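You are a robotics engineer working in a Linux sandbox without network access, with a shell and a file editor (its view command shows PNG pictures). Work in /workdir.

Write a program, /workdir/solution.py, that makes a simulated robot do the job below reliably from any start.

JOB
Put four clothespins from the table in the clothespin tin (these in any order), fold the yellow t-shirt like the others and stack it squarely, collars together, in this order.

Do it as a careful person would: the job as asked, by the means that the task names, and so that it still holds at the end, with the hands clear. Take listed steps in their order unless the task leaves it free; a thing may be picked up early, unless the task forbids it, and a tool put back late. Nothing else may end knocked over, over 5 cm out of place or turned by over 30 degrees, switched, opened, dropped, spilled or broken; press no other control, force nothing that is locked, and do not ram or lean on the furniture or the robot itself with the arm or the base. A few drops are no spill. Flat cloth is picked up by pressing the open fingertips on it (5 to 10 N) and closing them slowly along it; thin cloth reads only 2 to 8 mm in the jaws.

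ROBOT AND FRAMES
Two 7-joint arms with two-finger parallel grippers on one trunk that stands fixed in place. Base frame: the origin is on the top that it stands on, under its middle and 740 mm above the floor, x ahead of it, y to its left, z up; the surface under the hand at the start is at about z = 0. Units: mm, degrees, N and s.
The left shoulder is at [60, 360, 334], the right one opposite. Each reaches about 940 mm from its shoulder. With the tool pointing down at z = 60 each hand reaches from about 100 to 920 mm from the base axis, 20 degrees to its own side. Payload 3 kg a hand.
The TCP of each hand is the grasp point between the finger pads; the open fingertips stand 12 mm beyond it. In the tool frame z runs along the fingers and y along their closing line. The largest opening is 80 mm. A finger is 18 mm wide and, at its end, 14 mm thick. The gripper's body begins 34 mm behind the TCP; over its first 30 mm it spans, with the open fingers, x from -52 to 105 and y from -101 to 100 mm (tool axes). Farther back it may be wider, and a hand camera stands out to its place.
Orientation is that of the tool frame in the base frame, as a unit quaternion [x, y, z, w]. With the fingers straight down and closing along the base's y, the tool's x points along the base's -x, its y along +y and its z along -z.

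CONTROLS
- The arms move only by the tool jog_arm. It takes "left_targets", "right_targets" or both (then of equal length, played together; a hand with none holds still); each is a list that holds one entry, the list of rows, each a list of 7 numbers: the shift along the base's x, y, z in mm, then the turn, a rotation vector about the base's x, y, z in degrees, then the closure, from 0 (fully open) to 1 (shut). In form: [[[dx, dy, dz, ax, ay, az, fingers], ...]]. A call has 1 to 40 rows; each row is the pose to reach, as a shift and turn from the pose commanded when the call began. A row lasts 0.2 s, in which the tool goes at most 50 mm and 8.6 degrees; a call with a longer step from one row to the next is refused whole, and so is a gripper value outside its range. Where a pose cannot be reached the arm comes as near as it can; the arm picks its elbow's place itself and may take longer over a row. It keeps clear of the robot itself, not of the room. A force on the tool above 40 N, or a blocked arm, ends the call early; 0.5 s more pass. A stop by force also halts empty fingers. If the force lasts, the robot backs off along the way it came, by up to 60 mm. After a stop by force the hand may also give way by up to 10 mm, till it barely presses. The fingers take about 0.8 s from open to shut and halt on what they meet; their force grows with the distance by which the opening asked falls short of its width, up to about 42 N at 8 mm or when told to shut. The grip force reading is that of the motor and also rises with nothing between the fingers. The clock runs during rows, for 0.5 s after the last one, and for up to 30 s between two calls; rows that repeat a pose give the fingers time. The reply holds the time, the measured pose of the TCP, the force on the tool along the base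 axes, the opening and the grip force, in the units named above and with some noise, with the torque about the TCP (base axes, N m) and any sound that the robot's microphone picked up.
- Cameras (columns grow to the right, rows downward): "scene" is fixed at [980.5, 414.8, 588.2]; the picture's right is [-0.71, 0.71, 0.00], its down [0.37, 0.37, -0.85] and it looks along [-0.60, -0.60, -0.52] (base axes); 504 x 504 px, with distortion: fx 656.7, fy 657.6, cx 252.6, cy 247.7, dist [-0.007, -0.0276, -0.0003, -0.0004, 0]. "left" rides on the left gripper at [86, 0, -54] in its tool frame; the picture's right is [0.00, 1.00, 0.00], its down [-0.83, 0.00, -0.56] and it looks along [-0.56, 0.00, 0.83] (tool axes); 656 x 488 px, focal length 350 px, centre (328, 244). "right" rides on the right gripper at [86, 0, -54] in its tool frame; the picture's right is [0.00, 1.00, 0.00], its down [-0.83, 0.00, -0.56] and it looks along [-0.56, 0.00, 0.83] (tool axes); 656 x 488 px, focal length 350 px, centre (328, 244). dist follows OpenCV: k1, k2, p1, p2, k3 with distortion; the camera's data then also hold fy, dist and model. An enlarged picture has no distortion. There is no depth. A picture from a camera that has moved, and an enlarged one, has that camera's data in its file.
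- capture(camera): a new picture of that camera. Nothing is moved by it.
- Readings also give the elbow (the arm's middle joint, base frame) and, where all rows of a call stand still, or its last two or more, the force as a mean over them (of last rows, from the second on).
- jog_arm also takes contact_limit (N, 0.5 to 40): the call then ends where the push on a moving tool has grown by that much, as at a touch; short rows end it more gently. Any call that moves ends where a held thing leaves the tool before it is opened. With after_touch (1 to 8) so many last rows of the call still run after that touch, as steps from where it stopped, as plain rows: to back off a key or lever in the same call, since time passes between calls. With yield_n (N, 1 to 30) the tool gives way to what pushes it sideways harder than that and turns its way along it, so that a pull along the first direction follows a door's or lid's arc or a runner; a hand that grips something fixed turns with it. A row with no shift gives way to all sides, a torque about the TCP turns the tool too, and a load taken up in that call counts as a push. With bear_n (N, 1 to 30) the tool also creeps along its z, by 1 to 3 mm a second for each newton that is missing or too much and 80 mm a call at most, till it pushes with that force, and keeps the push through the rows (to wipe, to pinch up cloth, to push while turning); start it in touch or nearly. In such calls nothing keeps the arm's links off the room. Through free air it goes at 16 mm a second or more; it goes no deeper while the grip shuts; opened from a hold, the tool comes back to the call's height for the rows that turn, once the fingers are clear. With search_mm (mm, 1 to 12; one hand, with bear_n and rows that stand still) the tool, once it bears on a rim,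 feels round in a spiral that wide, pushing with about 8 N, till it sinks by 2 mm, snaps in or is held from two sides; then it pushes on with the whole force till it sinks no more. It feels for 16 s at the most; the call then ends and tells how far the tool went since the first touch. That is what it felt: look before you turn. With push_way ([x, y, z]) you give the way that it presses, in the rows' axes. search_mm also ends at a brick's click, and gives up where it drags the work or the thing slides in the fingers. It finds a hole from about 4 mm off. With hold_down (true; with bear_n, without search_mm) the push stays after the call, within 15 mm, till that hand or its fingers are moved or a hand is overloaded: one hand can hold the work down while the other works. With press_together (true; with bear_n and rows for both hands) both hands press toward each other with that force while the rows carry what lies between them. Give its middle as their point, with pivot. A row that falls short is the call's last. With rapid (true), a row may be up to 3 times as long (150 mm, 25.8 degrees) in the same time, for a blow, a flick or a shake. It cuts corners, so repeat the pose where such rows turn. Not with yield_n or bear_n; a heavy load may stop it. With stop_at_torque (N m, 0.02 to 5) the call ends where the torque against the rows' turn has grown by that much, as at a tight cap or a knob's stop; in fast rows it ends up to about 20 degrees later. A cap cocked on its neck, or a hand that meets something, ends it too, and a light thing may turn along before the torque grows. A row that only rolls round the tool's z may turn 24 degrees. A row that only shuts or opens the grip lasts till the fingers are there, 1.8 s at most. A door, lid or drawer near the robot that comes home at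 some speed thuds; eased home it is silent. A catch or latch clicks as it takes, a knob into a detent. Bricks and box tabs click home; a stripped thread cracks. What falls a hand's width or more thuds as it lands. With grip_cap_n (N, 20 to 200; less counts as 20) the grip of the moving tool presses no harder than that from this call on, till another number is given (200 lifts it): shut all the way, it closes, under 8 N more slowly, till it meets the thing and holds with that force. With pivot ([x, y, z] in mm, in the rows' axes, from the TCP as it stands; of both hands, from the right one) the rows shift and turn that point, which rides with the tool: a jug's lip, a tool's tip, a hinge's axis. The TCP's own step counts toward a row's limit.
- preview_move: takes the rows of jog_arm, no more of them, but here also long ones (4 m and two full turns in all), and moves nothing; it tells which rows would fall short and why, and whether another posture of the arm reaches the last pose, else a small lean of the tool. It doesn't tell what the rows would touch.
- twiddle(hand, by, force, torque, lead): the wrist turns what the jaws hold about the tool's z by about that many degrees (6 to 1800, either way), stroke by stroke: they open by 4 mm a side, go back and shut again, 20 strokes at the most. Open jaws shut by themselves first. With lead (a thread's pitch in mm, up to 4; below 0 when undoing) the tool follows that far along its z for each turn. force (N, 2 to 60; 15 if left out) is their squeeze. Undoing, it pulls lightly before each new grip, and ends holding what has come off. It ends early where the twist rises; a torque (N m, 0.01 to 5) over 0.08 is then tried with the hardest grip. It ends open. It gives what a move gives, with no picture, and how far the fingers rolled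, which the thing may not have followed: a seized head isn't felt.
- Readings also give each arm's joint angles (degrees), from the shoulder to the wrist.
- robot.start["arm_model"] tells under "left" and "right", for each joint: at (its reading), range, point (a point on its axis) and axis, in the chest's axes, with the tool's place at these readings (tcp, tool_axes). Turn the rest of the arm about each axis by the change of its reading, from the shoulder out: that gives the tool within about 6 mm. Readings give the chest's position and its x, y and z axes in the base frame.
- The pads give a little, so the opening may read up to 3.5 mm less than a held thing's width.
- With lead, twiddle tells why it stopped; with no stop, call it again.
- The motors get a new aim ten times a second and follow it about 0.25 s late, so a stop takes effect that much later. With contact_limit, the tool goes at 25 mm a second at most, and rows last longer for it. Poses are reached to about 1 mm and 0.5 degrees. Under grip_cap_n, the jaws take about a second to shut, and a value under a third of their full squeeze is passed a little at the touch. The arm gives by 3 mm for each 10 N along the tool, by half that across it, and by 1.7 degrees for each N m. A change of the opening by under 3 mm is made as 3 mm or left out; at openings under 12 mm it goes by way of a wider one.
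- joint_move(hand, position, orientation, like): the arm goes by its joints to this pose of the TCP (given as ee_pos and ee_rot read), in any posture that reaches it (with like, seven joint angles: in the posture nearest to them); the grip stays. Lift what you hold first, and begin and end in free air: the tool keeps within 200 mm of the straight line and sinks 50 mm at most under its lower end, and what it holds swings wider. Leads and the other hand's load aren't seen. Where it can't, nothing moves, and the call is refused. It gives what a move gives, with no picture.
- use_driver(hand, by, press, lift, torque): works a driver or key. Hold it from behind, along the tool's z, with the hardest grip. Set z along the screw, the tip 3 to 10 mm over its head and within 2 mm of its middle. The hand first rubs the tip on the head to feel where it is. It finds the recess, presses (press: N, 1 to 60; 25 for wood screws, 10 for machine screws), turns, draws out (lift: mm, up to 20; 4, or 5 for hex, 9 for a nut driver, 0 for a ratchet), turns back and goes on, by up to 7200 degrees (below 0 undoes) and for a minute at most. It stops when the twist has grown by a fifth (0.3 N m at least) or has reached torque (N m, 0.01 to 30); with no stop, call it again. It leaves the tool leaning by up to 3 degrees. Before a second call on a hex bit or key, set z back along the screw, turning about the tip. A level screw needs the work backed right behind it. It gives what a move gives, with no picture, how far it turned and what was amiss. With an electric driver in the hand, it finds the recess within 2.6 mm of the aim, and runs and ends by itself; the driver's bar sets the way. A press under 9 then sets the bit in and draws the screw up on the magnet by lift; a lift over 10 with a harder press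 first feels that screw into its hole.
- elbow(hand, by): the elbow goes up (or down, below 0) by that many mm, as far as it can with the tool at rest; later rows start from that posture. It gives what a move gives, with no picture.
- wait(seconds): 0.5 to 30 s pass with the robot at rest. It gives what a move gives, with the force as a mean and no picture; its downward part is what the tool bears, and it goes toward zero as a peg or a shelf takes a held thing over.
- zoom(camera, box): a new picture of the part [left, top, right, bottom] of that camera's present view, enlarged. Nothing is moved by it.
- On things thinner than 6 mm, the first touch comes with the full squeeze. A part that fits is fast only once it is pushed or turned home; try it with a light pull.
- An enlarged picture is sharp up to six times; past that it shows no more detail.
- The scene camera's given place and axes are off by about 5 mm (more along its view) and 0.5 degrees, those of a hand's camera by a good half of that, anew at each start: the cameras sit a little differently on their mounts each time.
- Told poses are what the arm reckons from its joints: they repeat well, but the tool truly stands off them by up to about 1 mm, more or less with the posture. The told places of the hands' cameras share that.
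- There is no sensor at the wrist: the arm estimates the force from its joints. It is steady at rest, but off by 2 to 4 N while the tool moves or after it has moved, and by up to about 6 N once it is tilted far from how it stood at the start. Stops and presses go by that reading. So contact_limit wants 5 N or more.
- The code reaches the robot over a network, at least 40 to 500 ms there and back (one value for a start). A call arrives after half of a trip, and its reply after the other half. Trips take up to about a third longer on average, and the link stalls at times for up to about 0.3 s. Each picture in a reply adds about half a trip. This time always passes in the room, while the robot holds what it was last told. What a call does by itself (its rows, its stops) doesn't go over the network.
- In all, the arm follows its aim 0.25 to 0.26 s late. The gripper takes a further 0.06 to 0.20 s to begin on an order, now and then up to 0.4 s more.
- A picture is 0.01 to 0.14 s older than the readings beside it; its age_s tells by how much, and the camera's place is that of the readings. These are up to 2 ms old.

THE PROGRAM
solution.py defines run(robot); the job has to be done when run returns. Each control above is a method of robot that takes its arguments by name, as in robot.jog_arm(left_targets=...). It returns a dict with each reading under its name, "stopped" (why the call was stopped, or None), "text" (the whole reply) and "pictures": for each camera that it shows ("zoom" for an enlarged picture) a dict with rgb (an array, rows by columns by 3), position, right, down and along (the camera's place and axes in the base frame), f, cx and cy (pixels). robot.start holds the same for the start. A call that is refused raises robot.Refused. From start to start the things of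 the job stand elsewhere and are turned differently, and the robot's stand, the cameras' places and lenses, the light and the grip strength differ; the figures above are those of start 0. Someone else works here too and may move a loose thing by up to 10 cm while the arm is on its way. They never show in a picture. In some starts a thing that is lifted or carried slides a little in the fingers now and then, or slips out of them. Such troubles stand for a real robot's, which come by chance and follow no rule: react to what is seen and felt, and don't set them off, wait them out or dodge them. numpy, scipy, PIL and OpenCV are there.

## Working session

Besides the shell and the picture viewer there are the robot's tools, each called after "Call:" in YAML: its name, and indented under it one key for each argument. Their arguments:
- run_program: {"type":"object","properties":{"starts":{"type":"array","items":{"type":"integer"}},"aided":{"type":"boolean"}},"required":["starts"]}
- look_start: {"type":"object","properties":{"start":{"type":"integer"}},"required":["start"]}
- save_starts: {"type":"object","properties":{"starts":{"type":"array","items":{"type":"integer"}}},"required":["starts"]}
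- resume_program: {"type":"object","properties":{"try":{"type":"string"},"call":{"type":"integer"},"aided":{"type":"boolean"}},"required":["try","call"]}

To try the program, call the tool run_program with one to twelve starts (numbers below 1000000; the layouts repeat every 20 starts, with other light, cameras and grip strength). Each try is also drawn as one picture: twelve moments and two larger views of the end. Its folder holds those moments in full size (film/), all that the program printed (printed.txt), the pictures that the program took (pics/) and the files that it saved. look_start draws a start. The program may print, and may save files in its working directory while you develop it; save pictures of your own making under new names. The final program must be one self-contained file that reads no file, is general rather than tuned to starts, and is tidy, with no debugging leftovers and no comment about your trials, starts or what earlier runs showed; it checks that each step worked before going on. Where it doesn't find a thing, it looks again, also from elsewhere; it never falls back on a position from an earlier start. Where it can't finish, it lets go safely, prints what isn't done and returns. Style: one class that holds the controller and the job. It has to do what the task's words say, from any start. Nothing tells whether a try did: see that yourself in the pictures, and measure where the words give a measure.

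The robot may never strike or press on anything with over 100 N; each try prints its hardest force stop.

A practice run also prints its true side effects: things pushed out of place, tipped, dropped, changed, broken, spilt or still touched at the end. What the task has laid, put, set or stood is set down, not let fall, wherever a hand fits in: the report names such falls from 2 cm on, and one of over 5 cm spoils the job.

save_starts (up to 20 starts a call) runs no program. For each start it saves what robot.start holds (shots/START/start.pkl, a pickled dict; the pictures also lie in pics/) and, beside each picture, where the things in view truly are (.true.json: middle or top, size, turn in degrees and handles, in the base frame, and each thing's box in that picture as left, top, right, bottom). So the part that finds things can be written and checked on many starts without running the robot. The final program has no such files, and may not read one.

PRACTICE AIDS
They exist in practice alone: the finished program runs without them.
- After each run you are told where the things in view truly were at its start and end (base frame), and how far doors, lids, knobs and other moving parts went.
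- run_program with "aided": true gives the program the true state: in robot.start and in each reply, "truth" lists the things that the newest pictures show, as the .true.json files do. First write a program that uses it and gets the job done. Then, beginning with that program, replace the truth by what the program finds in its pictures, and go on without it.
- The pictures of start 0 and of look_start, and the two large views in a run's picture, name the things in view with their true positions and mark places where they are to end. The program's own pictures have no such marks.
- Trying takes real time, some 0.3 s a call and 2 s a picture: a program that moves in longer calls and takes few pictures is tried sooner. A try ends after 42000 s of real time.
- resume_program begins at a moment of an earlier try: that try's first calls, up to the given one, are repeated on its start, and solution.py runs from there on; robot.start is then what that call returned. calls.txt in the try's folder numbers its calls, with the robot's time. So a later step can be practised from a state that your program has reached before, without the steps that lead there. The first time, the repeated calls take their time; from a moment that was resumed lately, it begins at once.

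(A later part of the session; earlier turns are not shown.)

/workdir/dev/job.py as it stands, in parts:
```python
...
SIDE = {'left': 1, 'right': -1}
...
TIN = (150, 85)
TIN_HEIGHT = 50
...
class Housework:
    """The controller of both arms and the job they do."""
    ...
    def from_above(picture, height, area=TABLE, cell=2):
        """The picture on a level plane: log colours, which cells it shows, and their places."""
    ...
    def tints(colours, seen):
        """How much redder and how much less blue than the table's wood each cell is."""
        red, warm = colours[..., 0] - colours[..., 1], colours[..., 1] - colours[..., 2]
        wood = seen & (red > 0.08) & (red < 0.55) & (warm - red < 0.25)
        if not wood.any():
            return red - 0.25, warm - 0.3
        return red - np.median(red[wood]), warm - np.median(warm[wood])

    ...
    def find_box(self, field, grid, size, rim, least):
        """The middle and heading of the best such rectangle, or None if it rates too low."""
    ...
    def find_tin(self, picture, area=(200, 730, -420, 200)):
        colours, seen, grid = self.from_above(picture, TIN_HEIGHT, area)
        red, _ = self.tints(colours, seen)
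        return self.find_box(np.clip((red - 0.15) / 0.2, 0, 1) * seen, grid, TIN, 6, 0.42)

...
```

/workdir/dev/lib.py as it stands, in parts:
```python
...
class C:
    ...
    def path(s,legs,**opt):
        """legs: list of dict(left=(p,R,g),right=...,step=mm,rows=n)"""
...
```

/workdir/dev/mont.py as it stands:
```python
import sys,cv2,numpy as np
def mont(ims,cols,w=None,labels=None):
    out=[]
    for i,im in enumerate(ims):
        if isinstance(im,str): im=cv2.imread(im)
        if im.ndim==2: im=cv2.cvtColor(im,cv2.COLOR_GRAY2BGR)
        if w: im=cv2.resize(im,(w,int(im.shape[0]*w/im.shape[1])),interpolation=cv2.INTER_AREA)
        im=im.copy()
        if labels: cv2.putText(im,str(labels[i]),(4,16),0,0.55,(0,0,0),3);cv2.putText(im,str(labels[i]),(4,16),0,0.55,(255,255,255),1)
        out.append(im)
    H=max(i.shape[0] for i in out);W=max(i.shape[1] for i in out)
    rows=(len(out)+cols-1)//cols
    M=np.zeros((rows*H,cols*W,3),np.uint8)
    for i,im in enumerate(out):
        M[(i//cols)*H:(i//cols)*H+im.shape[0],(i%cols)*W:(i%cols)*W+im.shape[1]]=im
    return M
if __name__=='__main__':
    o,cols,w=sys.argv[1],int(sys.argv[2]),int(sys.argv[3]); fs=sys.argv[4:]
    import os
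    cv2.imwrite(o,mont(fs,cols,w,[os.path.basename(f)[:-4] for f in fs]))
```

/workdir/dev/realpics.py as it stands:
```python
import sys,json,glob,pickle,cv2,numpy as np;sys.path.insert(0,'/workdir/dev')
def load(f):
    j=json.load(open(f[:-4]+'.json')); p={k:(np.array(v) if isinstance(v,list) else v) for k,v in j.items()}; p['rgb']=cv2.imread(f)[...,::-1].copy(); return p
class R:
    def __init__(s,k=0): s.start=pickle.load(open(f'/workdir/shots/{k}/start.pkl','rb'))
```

View /tmp/a.png

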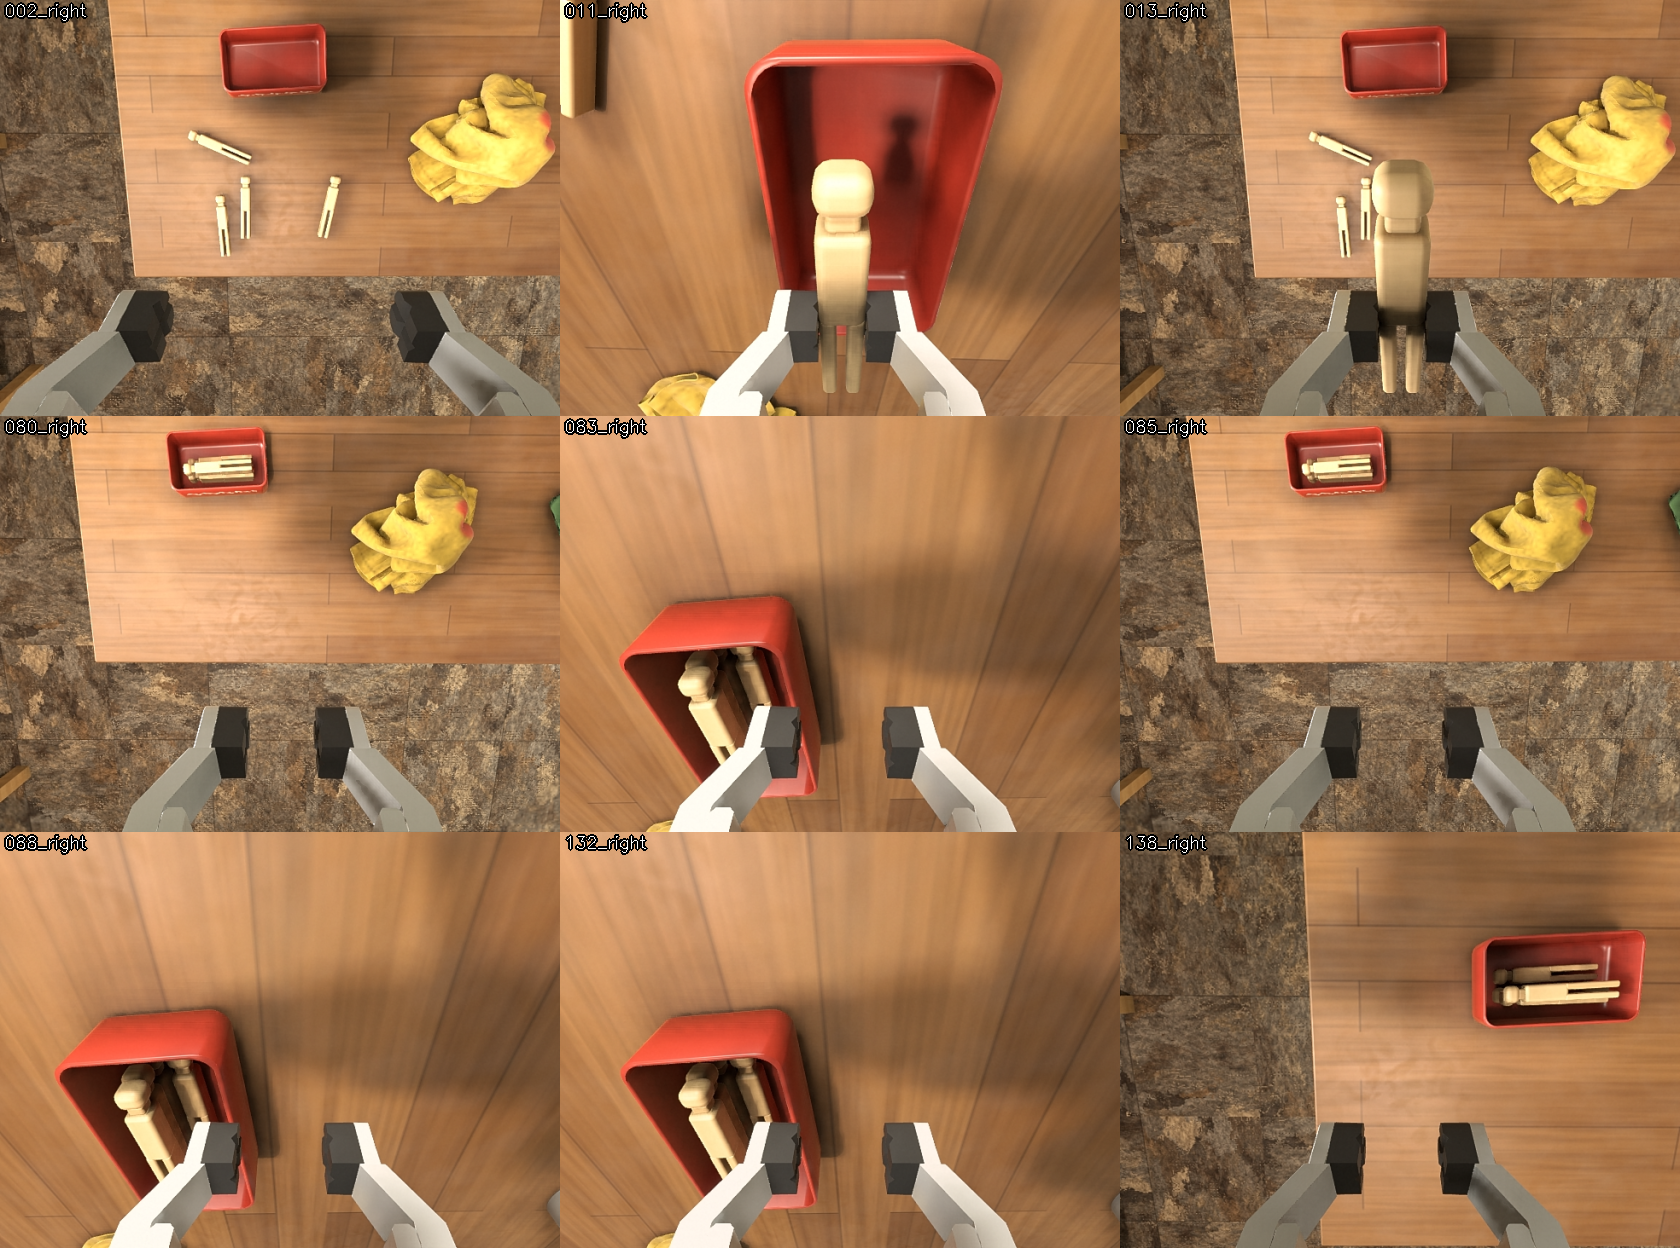

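```bash
cd /workdir; cat > /tmp/p3.py <<'E'
import sys;sys.path.insert(0,'/workdir/dev')
from realpics import *
from job import *
import types
def tin2(H,picture,area=(200, 730, -420, 200)):
    foot=True
    for height in (2,TIN_HEIGHT):
        colours,seen,grid=H.from_above(picture,height,area)
        red=np.uint8((H.tints(colours,seen)[0]>0.25)&seen)
        for o in cv2.findContours(red,cv2.RETR_EXTERNAL,cv2.CHAIN_APPROX_SIMPLE)[0]: cv2.fillConvexPoly(red,cv2.convexHull(o),1)
        foot=foot&(red>0)
    r=cv2.minAreaRect(max(cv2.findContours(np.uint8(foot),cv2.RETR_EXTERNAL,cv2.CHAIN_APPROX_SIMPLE)[0],key=cv2.contourArea))
    return H.find_box(foot,grid,TIN,6,0.42),np.round(np.array(r[1])*2+2)
for d in sorted(glob.glob('/workdir/runs/007_start*'))+sorted(glob.glob('/workdir/runs/008_start*')):
    k=int(d.split('start')[1]); r=R(k%20); 
    for h in SIDE: r.start['pictures'][h]=load(f'{d}/pics/000_{h}.png')
    H=Housework(r); p=load(f'{d}/pics/002_right.png'); p['position']=p['position']-p['right']*H.camera_shift['right']
    T=[t for c in ('scene','left','right') for t in json.load(open(f'/workdir/shots/{k%20}/pics/000_{c}.true.json'))['things'] if t['name']=='clothespin tin'][0]
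    a=H.find_tin(p); b,sz=tin2(H,p)
    print(k,T['centre'][:2],T['yaw'],'old',a[0]-T['centre'][:2],a[1],'new',b[0]-T['centre'][:2],b[1],sz,round(H.camera_shift['right'],1))
E
python3 /tmp/p3.py
```

```text
24 [391.0, -227.0] 85.0 old [ 1. -1.] 85.0 new [-3. -1.] 86.0 [155.  86.] -1.4
25 [377.0, -223.0] 110.0 old [3. 1.] 110.0 new [1. 1.] 110.0 [ 87. 154.] 2.1
26 [385.0, -235.0] 122.0 old [1. 5.] 122.0 new [-3.  3.] 121.0 [ 85. 152.] 0.4
27 [435.0, -190.0] 80.0 old [1. 0.] 80.0 new [-1.  0.] 80.0 [156.  89.] -1.4
28 [446.0, -150.0] 93.0 old [0. 0.] 93.0 new [0. 0.] 93.0 [ 87. 153.] 1.4
29 [389.0, -211.0] 69.0 old [3. 3.] 69.0 new [-1.  3.] 69.0 [155.  88.] 2.2
30 [388.0, -138.0] 64.0 old [ 0. -2.] 64.0 new [-2.  0.] 64.0 [156.  90.] -0.4
31 [413.0, -118.0] 93.0 old [ 5. -2.] 93.0 new [ 1. -2.] 93.0 [ 89. 159.] -0.9
32 [445.0, -176.0] 83.0 old [1. 0.] 83.0 new [-1.  0.] 83.0 [155.  89.] -1.6
33 [439.0, -245.0] 94.0 old [1. 3.] 95.0 new [-1.  3.] 95.0 [ 87. 152.] -0.3
35 [396.0, -218.0] 57.0 old [2. 2.] 57.0 new [0. 0.] 58.0 [150.  89.] 0.9
38 [390.0, -162.0] 123.0 old [-2.  0.] 123.0 new [-4.  0.] 123.0 [ 87. 156.] 0.2
0 [392.0, -165.0] 89.0 old [-2. -3.] 90.0 new [-6. -1.] 90.0 [ 82. 152.] 1.0
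1 [383.0, -157.0] 93.0 old [1. 1.] 93.0 new [-3. -1.] 94.0 [ 85. 153.] 0.6
3 [379.0, -204.0] 67.0 old [-3.  0.] 67.0 new [-7.  0.] 67.0 [155.  88.] 0.0
5 [377.0, -223.0] 110.0 old [-1.  1.] 111.0 new [-5. -1.] 110.0 [ 87. 156.] 2.6
```

```bash
cd /workdir; sed -n 12,56p runs/008_start1/printed.txt | grep -v capture | cut -c1-330; sed -n 1,30p runs/008_start1/calls.txt | cut -c1-200
```

```text
#12 put_pin jog_arm real25 t=21.9 12r  R[ 394. -155.  130.] w15.6 F[ 1. -0.  0.] j[  1.  -3.  31. 158.   4.  24. -64.]  
#13 put_pin jog_arm real10 t=22.9 2r  R[ 394. -155.   70.] w15.6 F[ 1. -1. -1.] j[ -0.  11.  27. 156. -21.  14. -46.]  
#14 put_pin jog_arm real17 t=25.5 2r {'contact_limit': 6} R[ 394. -156.   32.] w15.6 F[ 0. -0.  0.] j[  8.  19.  16. 154. -34.   9. -36.] stopped in row 2 (right hand): the force on the tool changed by as much as was asked; the commanded pose now lies on the row's line, as far along as the tool got stopped in row 2 (right hand):
#15 put_pin jog_arm real7 t=26.4 3r  R[ 394. -156.   32.] w17.5 F[ 0. -1.  1.] j[  8.  19.  16. 154. -33.  10. -37.] stopped in row 1 (right hand): the force on the tool passed its limit at 40 N (the readings are from after the stop); the commanded pose is now the measured one stops so far: 1, the hardest at 40 N | stopped in ro
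Clothespins: a move fell short: stopped in row 1 (right hand): the force on the tool passed its limit at 40 N (the readings are from after the stop); the commanded pose is now the measured one
#16 let_go jog_arm real3 t=27.2 1r  R[ 394. -156.   32.] w0.0 F[ 0. -1.  2.] j[  8.  19.  16. 154. -33.  10. -37.]  stops so far: 1, the hardest at 40 N
#17 let_go jog_arm real4 t=28.0 1r  R[ 394. -155.   32.] w0.0 F[ 0. -1.  2.] j[  8.  19.  16. 154. -33.  10. -36.]  stops so far: 1, the hardest at 40 N
#18 let_go jog_arm real5 t=29.0 1r {'contact_limit': 8} R[ 394. -155.   32.] w0.0 F[ 1. -1.  2.] j[  8.  19.  16. 154. -33.   9. -37.] stopped in row 1 (right hand): the force on the tool changed by as much as was asked; the commanded pose now lies on the row's line, as far along as the tool got stops so far: 1, the hardest at 4
#19 let_go jog_arm real7 t=30.2 1r  R[ 394. -155.   32.] w29.9 F[ 1. -1.  2.] j[  8.  19.  16. 154. -33.   9. -37.]  stops so far: 1, the hardest at 40 N
#20 let_go jog_arm real6 t=31.5 3r  L[389. 390. 290.] w80.0 F[-1.  0. -1.] j[ 11. -38. -16. 160. -12.  58. -56.] R[ 394. -156.  130.] w29.9 F[ 2. -1.  0.] j[ -8.  -3.  40. 158.   5.  24. -65.]  stops so far: 1, the hardest at 40 N
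#21 survey_pins jog_arm real13 t=34.5 12r  L[390. 390. 290.] w80.0 F[-1.  0. -1.] j[ 11. -38. -16. 160. -12.  58. -56.] R[ 571. -150.  417.] w29.9 F[2. 0. 1.] j[ -9.  17.  33.  85.   1. 103.  25.]  stops so far: 1, the hardest at 40 N
#23 take_pin jog_arm real16 t=38.0 9r  R[ 504. -245.  104.] w29.9 F[ 0. -1.  1.] j[-21.  13.  33. 145. -16.  25. -43.]  stops so far: 1, the hardest at 40 N
#25 take_pin jog_arm real6 t=39.2 2r  R[ 505. -245.   34.] w29.9 F[1. 0. 1.] j[-11.  25.  20. 142. -31.  17. -29.]  stops so far: 1, the hardest at 40 N
#26 take_pin jog_arm real6 t=40.5 1r {'contact_limit': 8} R[ 504. -245.   18.] w29.9 F[ 0. -0.  1.] j[-10.  28.  18. 141. -33.  15. -28.]  stops so far: 1, the hardest at 40 N
#27 take_pin jog_arm real8 t=41.7 1r {'grip_cap_n': 200} R[ 505. -245.   18.] w15.6 F[ 1. -1.  1.] j[-10.  28.  18. 141. -33.  15. -28.]  stops so far: 1, the hardest at 40 N
#28 put_pin jog_arm real14 t=43.6 6r  R[ 401. -156.   95.] w15.6 F[ 0. -0. -0.] j[-16.   8.  44. 156. -17.  19. -51.]  stops so far: 1, the hardest at 40 N
#30 survey_pins jog_arm real30 t=47.2 13r  L[390. 390. 290.] w80.0 F[-1. -0. -1.] j[ 11. -38. -16. 160. -12.  58. -56.] R[ 572. -150.  417.] w15.6 F[ 1. -0.  0.] j[-17.  19.  44.  85.  -2. 103.  28.]  stops so far: 1, the hardest at 40 N
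#32 put_pin jog_arm real30 t=51.4 12r  R[ 401. -154.  130.] w15.6 F[ 1. -1.  0.] j[-17.  -2.  49. 156.   3.  25. -65.]  stops so far: 1, the hardest at 40 N
#33 put_pin jog_arm real6 t=52.4 2r  R[ 402. -156.   70.] w15.6 F[ 1. -1.  0.] j[-12.  14.  36. 154. -29.  17. -41.]  stops so far: 1, the hardest at 40 N
#34 put_pin jog_arm real14 t=54.6 1r {'contact_limit': 6} R[ 402. -155.   38.] w15.6 F[ 0. -0. -0.] j[ -4.  20.  26. 152. -43.  13. -30.] stopped in row 1 (right hand): the force on the tool changed by as much as was asked; the commanded pose now lies on the row's line, as far along as the tool got stops so far: 1, the hardest a
#35 put_pin jog_arm real9 t=56.3 3r  R[ 401. -156.  100.] w23.7 F[ 1. -0.  0.] j[-21.   7.  49. 156. -15.  20. -51.]  stops so far: 1, the hardest at 40 N
#36 take_pin jog_arm real12 t=59.3 12r  R[ 602. -208.  105.] w29.7 F[ 1. -0.  0.] j[ -5.  25.  20. 124. -15.  34.  26.]  stops so far: 1, the hardest at 40 N
#38 take_pin jog_arm real5 t=60.5 2r  R[ 606. -206.   34.] w29.7 F[ 1. -0.  1.] j[ -1.  34.  15. 121. -20.  27.  30.]  stops so far: 1, the hardest at 40 N
#39 take_pin jog_arm real6 t=61.9 1r {'contact_limit': 8} R[ 606. -206.   18.] w29.7 F[ 0. -1.  1.] j[ -2.  37.  16. 121. -22.  25.  31.]  stops so far: 1, the hardest at 40 N
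#40 take_pin jog_arm real6 t=63.1 1r {'grip_cap_n': 200} R[ 606. -206.   18.] w15.6 F[ 0. -0.  1.] j[ -2.  37.  16. 121. -22.  25.  31.]  stops so far: 1, the hardest at 40 N
#41 put_pin jog_arm real20 t=66.6 14r  R[ 382. -156.   95.] w15.6 F[ 1. -0.  0.] j[-20.   6.  49. 159. -15.  18. -50.]  stops so far: 1, the hardest at 40 N
#43 survey_pins jog_arm real14 t=70.0 12r  L[390. 390. 290.] w80.0 F[-1. -0. -1.] j[ 11. -38. -16. 160. -12.  58. -56.] R[ 572. -150.  416.] w15.6 F[ 2. -0. -0.] j[-23.  21.  51.  85.  -5. 103.  30.]  stops so far: 1, the hardest at 40 N
#45 put_pin jog_arm real20 t=73.9 12r  R[ 385. -156.  130.] w15.6 F[ 1. -0.  0.] j[-24.  -6.  58. 159.  12.  24. -70.]  stops so far: 1, the hardest at 40 N
#46 put_pin jog_arm real10 t=75.0 2r  R[ 384. -156.   70.] w15.6 F[ 0. -1.  2.] j[-15.  13.  40. 157. -32.  15. -38.]  stops so far: 1, the hardest at 40 N
#47 put_pin jog_arm real15 t=76.8 1r {'contact_limit': 6} R[ 385. -157.   48.] w15.6 F[ 1. -1.  1.] j[ -8.  18.  31. 155. -42.  14. -31.] stopped in row 1 (right hand): the force on the tool changed by as much as was asked; the commanded pose now lies on the row's line, as far along as the tool got stops so far: 1, the hardest a
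#48 put_pin jog_arm real11 t=78.2 3r  R[ 384. -157.  100.] w23.7 F[ 2. -0.  1.] j[-25.   5.  54. 159. -12.  19. -52.]  stops so far: 1, the hardest at 40 N
#49 take_pin jog_arm real16 t=81.1 11r  R[ 634. -246.  105.] w29.7 F[ 0. -1.  0.] j[-10.  28.  21. 119. -16.  36.  19.]  stops so far: 1, the hardest at 40 N
#51 take_pin jog_arm real3 t=82.3 2r  R[ 637. -245.   34.] w29.7 F[ 1. -0.  0.] j[ -8.  37.  18. 117. -22.  29.  22.]  stops so far: 1, the hardest at 40 N
#52 take_pin jog_arm real3 t=83.6 1r {'contact_limit': 8} R[ 637. -245.   18.] w29.7 F[ 2. -0.  1.] j[ -6.  39.  16. 116. -23.  28.  23.]  stops so far: 1, the hardest at 40 N
#53 take_pin jog_arm real3 t=84.8 1r {'grip_cap_n': 200} R[ 637. -245.   18.] w15.6 F[ 2. -0.  1.] j[ -6.  39.  16. 116. -23.  28.  23.]  stops so far: 1, the hardest at 40 N
#54 put_pin jog_arm real13 t=88.0 13r  R[ 403. -155.   95.] w15.6 F[ 1. -2.  0.] j[-26.  10.  52. 155. -22.  20. -46.]  stops so far: 1, the hardest at 40 N
1 3.0 s jog_arm
2 3.1 s capture
3 6.4 s jog_arm
4 6.5 s capture
5 7.6 s jog_arm
6 8.8 s jog_arm
7 10.0 s jog_arm
8 13.7 s jog_arm
9 13.8 s capture
10 17.8 s jog_arm
11 17.9 s capture
12 21.9 s jog_arm
13 22.9 s jog_arm
14 25.5 s jog_arm
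15 26.4 s jog_arm
16 27.2 s jog_arm
17 28.0 s jog_arm
18 29.0 s jog_arm
19 30.2 s jog_arm
20 31.5 s jog_arm
21 34.5 s jog_arm
22 34.6 s capture
23 38.0 s jog_arm
24 38.1 s capture
25 39.2 s jog_arm
26 40.5 s jog_arm
27 41.7 s jog_arm
28 43.6 s jog_arm
29 43.8 s capture
30 47.2 s jog_arm
```

```bash
cd /workdir; for k in 0 3 5; do echo == $k; grep "put_pin\|slide_tin\|parked" runs/008_start$k/printed.txt | grep "contact_limit\|parked" | cut -c1-150; done; rm -f /tmp/a.png; python3 - <<'E'
import cv2,glob,sys
sys.path.insert(0,'dev')
from mont import mont
ims=[cv2.imread('runs/008_start3/pics/%s_right.png'%n) for n in ('013','028','041','054','067','075')]
cv2.imwrite('/tmp/a.png',mont(ims,3,560,['']*6))
E
```

```text
== 0
#11 put_pin jog_arm real15 t=18.4 1r {'contact_limit': 6} R[ 399. -168.   31.] w15.3 F[0. 2. 1.] j[ 16.  18.   9. 155. -20.   7. -45.] stopped in row 
#21 put_pin jog_arm real20 t=36.0 2r {'contact_limit': 6} R[ 382. -168.   32.] w15.3 F[0. 1. 1.] j[ 15.  17.   9. 157. -27.   6. -39.] stopped in row 
#31 put_pin jog_arm real17 t=55.3 1r {'contact_limit': 6} R[ 400. -168.   38.] w15.3 F[-1.  2.  0.] j[  8.  17.  15. 155. -28.   9. -40.] stopped in r
#41 put_pin jog_arm real8 t=72.3 1r {'contact_limit': 6} R[ 381. -168.   48.] w15.3 F[1. 0. 3.] j[  5.  14.  19. 158. -27.  10. -39.] stopped in row 1
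#46 slide_tin jog_arm real12 t=83.7 1r {'contact_limit': 8} R[ 431. -185.   48.] w24.4 F[-0.  1.  6.] j[ 17.  16.   6. 152.  -8.  12. 120.]  
parked True (array([ 390., -166.]), np.float64(92.0)) (array([ 344., -360.]), np.float64(1.0))
== 3
#19 put_pin jog_arm real13 t=36.5 2r {'contact_limit': 6} R[ 385. -208.   24.] w15.4 F[-0.  0. -1.] j[ 15.  18.   4. 160. -22.   3. -26.]  
#29 put_pin jog_arm real12 t=53.0 1r {'contact_limit': 6} R[ 368. -200.   62.] w15.4 F[-1. -2. -1.] j[  4.   8.  19. 164. -18.   9. -26.] stopped in r
#39 put_pin jog_arm real19 t=70.4 1r {'contact_limit': 6} R[ 384. -207.   38.] w15.4 F[-0. -1.  2.] j[  4.  15.  14. 160. -30.   6. -20.] stopped in r
#49 put_pin jog_arm real15 t=87.8 2r {'contact_limit': 6} R[ 368. -200.   48.] w15.4 F[-3. -2.  0.] j[  0.  12.  19. 162. -32.   7. -17.] stopped in r
#54 slide_tin jog_arm real4 t=98.8 1r {'contact_limit': 8} R[ 347. -170.   48.] w24.4 F[ 1. -3. -1.] j[  0.  13.  24. 162. -37.   8.  -7.]  
parked True (array([ 376., -204.]), np.float64(67.0)) (array([ 348., -348.]), np.float64(0.0))
== 5
#11 put_pin jog_arm real23 t=17.1 2r {'contact_limit': 6} R[ 384. -219.   24.] w15.5 F[-0. -1. -1.] j[ 11.  18.   5. 160. -28.   3. -67.]  
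#21 put_pin jog_arm real22 t=33.8 2r {'contact_limit': 6} R[ 368. -225.   32.] w15.5 F[ 0. -2. -0.] j[  6.  15.   8. 162. -37.   4. -60.] stopped in r
#31 put_pin jog_arm real15 t=49.5 1r {'contact_limit': 6} R[ 385. -219.   39.] w15.5 F[-1. -2.  2.] j[ -6.  16.  20. 160. -42.   8. -57.] stopped in r
#41 put_pin jog_arm real6 t=64.7 2r {'contact_limit': 6} R[ 368. -224.   53.] w15.5 F[ 0. -1. -2.] j[-20.  12.  33. 163. -42.   9. -57.] stopped in ro
#46 slide_tin jog_arm real8 t=75.4 1r {'contact_limit': 8} R[ 421. -228.   48.] w24.5 F[-0.  0.  0.] j[-20.  17.  30. 155. -41.  13. 118.] stopped in 
#50 slide_tin jog_arm real9 t=83.2 1r {'contact_limit': 8} R[ 421. -228.   48.] w24.5 F[ 1. -0. -1.] j[-12.  16.  24. 156. -32.  12. 112.] stopped in 
#54 slide_tin jog_arm real7 t=91.3 1r {'contact_limit': 8} R[ 421. -229.   48.] w24.5 F[-0. -3. -0.] j[ -8.  15.  21. 156. -29.  11. 110.] stopped in 
#58 slide_tin jog_arm real5 t=99.3 1r {'contact_limit': 8} R[ 421. -229.   48.] w24.5 F[-1. -0.  1.] j[ -8.  15.  21. 156. -28.  11. 110.]  
parked False (array([ 376., -224.]), np.float64(112.0)) (array([ 342., -350.]), np.float64(0.0))
```

View /tmp/a.png

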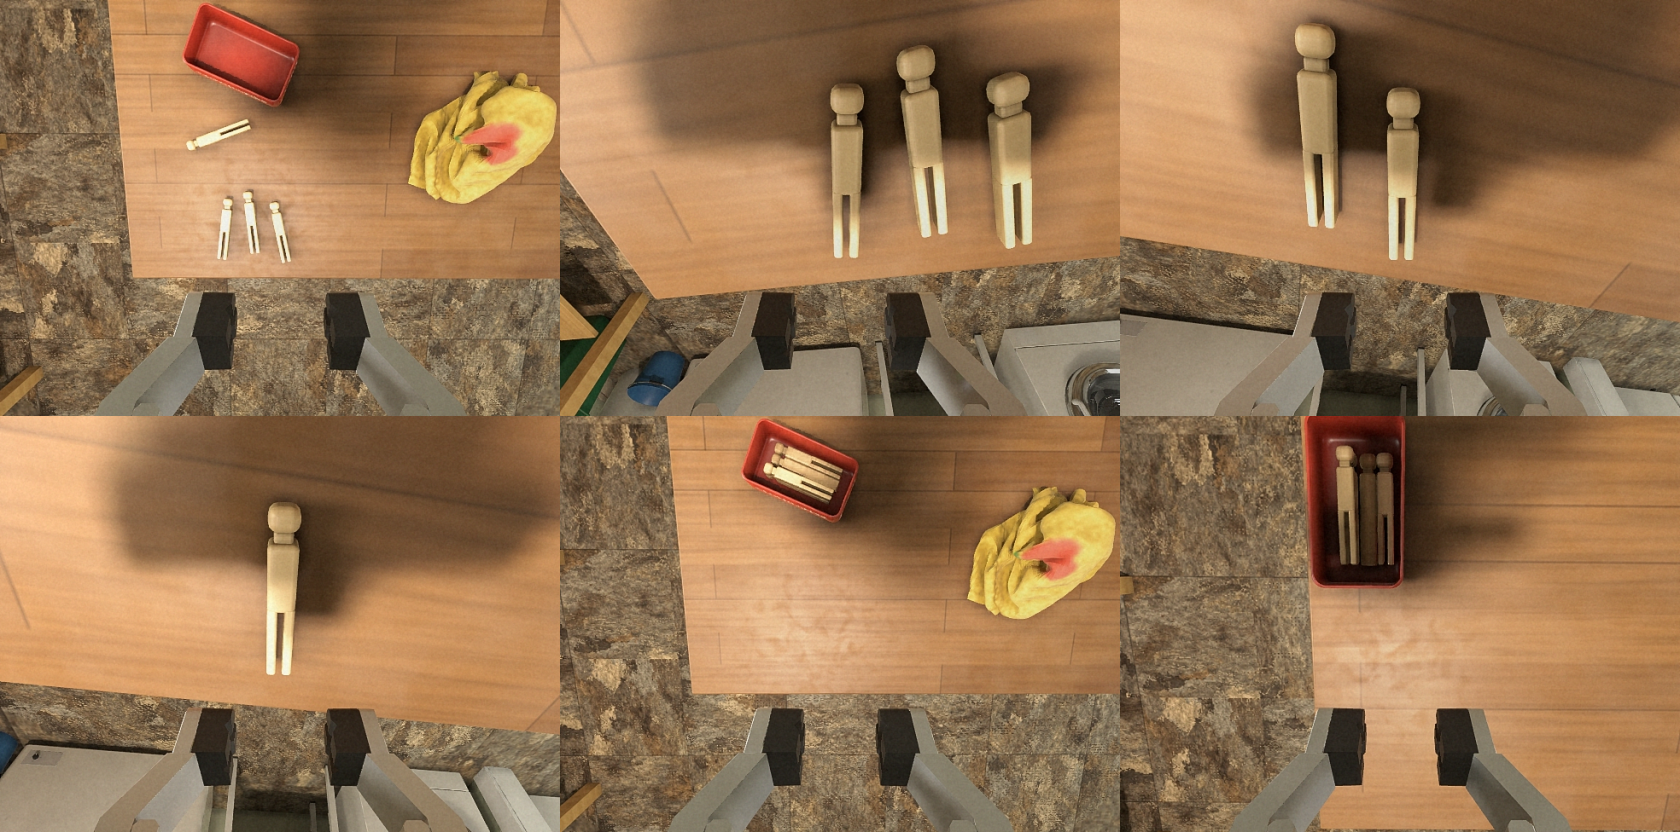

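```bash
cd /workdir
python3 - <<'E'
import sys;sys.path.insert(0,'/workdir/dev')
from realpics import *
for k in range(20):
    T={t['name']:t for c in ('scene','left','right') for t in json.load(open(f'/workdir/shots/{k}/pics/000_{c}.true.json'))['things']}
    print(k,[(T[n]['centre'][:2],T[n]['yaw']) for n in ('folded blue t-shirt','folded green t-shirt') if n in T],T['clothespin tin']['centre'][:2],T['clothespin tin']['yaw'])
E
rm -f /tmp/a.png; python3 dev/mont.py /tmp/a.png 3 560 runs/008_start3/pics/078_left.png runs/008_start0/pics/067_left.png runs/008_start3/film/$(ls runs/008_start3/film | head -1) shots/{2,7,11}/pics/000_scene.png; grep -h "preview" -A3 runs/006_start0/printed.txt | head -30 | cut -c1-400
```

```text
0 [([486.0, 478.0], 67.0), ([477.0, 474.0], 65.0)] [392.0, -165.0] 89.0
1 [] [383.0, -157.0] 93.0
2 [] [401.0, -220.0] 86.0
3 [] [379.0, -204.0] 67.0
4 [] [391.0, -227.0] 85.0
5 [([489.0, 493.0], 119.0)] [377.0, -223.0] 110.0
6 [] [385.0, -235.0] 122.0
7 [] [435.0, -190.0] 80.0
8 [] [446.0, -150.0] 93.0
9 [] [389.0, -211.0] 69.0
10 [] [388.0, -138.0] 64.0
11 [([551.0, 457.0], 75.0), ([541.0, 457.0], 72.0)] [413.0, -118.0] 93.0
12 [([548.0, 510.0], 99.0), ([537.0, 499.0], 97.0)] [445.0, -176.0] 83.0
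13 [] [439.0, -245.0] 94.0
14 [] [427.0, -202.0] 70.0
15 [] [396.0, -218.0] 57.0
16 [] [392.0, -152.0] 117.0
17 [] [404.0, -249.0] 107.0
18 [] [390.0, -162.0] 123.0
19 [([487.0, 453.0], 78.0), ([478.0, 454.0], 75.0)] [420.0, -228.0] 86.0
```

View /tmp/a.png

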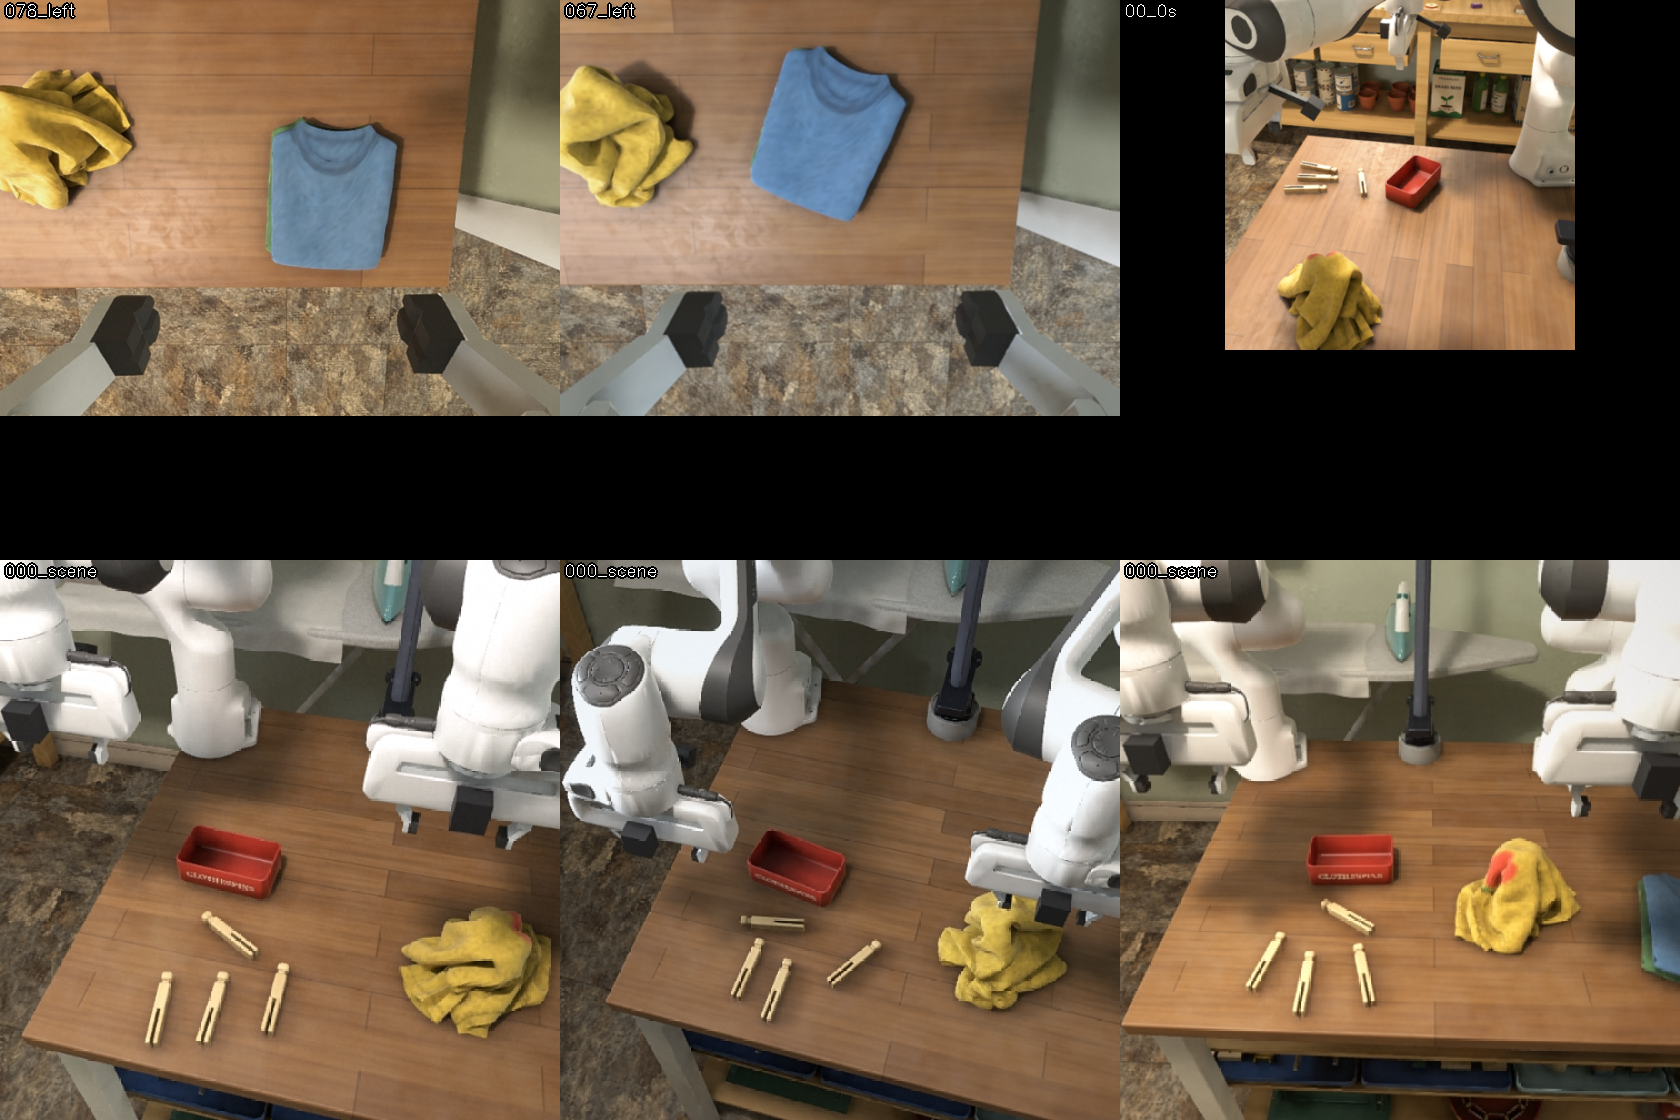

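```bash
cd /workdir; python3 - <<'E'
import sys;sys.path.insert(0,'/workdir/dev')
from realpics import *
p=load('runs/008_start3/pics/078_left.png')
def bp(c,r,z):
    d=p['along']+p['right']*(c-p['cx'])/p['f']+p['down']*(r-p['cy'])/p['f']; return (p['position']+d*(z-p['position'][2])/d[2]).round()
k=656/560
for c,r in ((452,240),(560,268),(456,195),(560,215)): print(bp(c*k,r*k,-740))
for c,r in ((478,0),(447,287)): print(bp(c*k,r*k,0))
cv2.imwrite('/tmp/a.png',cv2.resize(p['rgb'][...,::-1],None,fx=1.6,fy=1.6))
E
grep -n "preview" runs/006_start0/solution.py | head; head -c 1500 runs/006_start0/printed.txt
```

```text
[ 856. 1230. -740.]
[ 978. 1707. -740.]
[ 664. 1226. -740.]
[ 746. 1668. -740.]
[285. 787.   0.]
[729. 787.   0.]
17:def preview(c,name,**goals):
21:    try: r=c.r.preview_move(**kw); print('PV',name,gap(M['left'][0],M['right'][0]),[M[h][1][0].round() for h in goals],round(time.time()-t,1),r['text'][:330].replace('\n',' '))
46:        preview(c,f'out {sep}',left=([450,sep/2,60],pose(-90)),right=([450,-sep/2,60],pose(90)))
47:        preview(c,f'alongx {sep}',left=([450+sep/2,0,60],pose(-180)),right=([450-sep/2,0,60],pose(0)))
48:    preview(c,'alongx150 tilt',left=([525,0,60],pose(-180,-15)),right=([375,0,60],pose(0,-15)))
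49:    preview(c,'alongx150 swap',left=([375,0,60],pose(0,-10)),right=([525,0,60],pose(180,-10)))
50:    for sep in (300,260,230): preview(c,f'yaw0 {sep}',left=([450,sep/2,60],pose(0)),right=([450,-sep/2,60],pose(0)))
51:    preview(c,'case1',left=([637,283,130],pose(37)),right=([470,127,17],pose(20)))
52:    preview(c,'park',right=([130,-70,52],pose(90)))
53:    preview(c,'park0',right=([130,-70,52],pose(0)))
   model gap 262.0 slack -12.0
#1 11r t=36.1 real 60  l [490. 238. 521.] w80.0 F[0. 1. 1.] r [450. -20. 700.] w0.7 F[ 0.  1. -2.]
#2 look left own [[471, -13, 642], [549, -13, 461], [496, -49, 224], [441, 53, 336]] neck [364.0, 11.0, 223.0] open 0.12
   model gap 226.0 slack -12.0
#3 10r t=39.5 real 56  r [450. -20. 700.] w0.7 F[ 0.  0. -0.]
#4 look left own [[447, 3, 643], [454, 81, 461], [484, 24, 224], [377, -20, 337]] neck [410.0, -101.0, 224.0] open 0.12
az -92.04338304419376 [454.  81. 461.]
#5 6r t=42.1 real 42  l [454.  69. 472.] w63.5 F[ 1.  1. -0.]
#6 look left own [[450, 3, 643], [470, 77, 461], [491, 16, 225], [377, -8, 337]] neck [395.0, -94.0, 223.0] open 0.11
#7 1r t=44.3 real 34  l [454.  69. 472.] w2.5 F[ 1.  2. -0.]
#8 look left own [[447, 2, 643], [454, 79, 460], [492, 14, 225], [378, -9, 337]] neck [393.0, -94.0, 223.0] open 0.11
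w 244.58395286690418
   model gap 132.0 slack 0.0
#9 10r t=47.8 real 64  l [420. 262. 559.] w2.5 F[ 2. -0.  0.] r [420.  17. 560.] w0.7 F[1. 0. 1.]
#10 3r t=49.2 real 30  l [420. 268. 560.] w2.5 F[ 2. -3.  0.] r [420.  12. 561.] w0.7 F[ 2.  1. -0.]
dist 256.9 f 2.05 
#11 3r t=50.7 real 35  l [420. 274. 560.] w2.5 F[ 0. -2. -2.] r [420.   6. 560.] w0.7 F[1. 2. 1.]
dist 268.2 f 1.85 
#12 3r t=52.1 real 35  l [420. 280. 559.] w2.5 F[ 0. -2. -2.] r [419.  -0. 560.] w0.7 F[0. 5. 1.]
dist 280.0 f 3.3 
#13 look left own [[421, 74, 557], [419, 295, 554], [426, 284, 199], [466, 102, 220]] neck [454.0, 194.0, 147.0] open 0.14
#14 look scene
```

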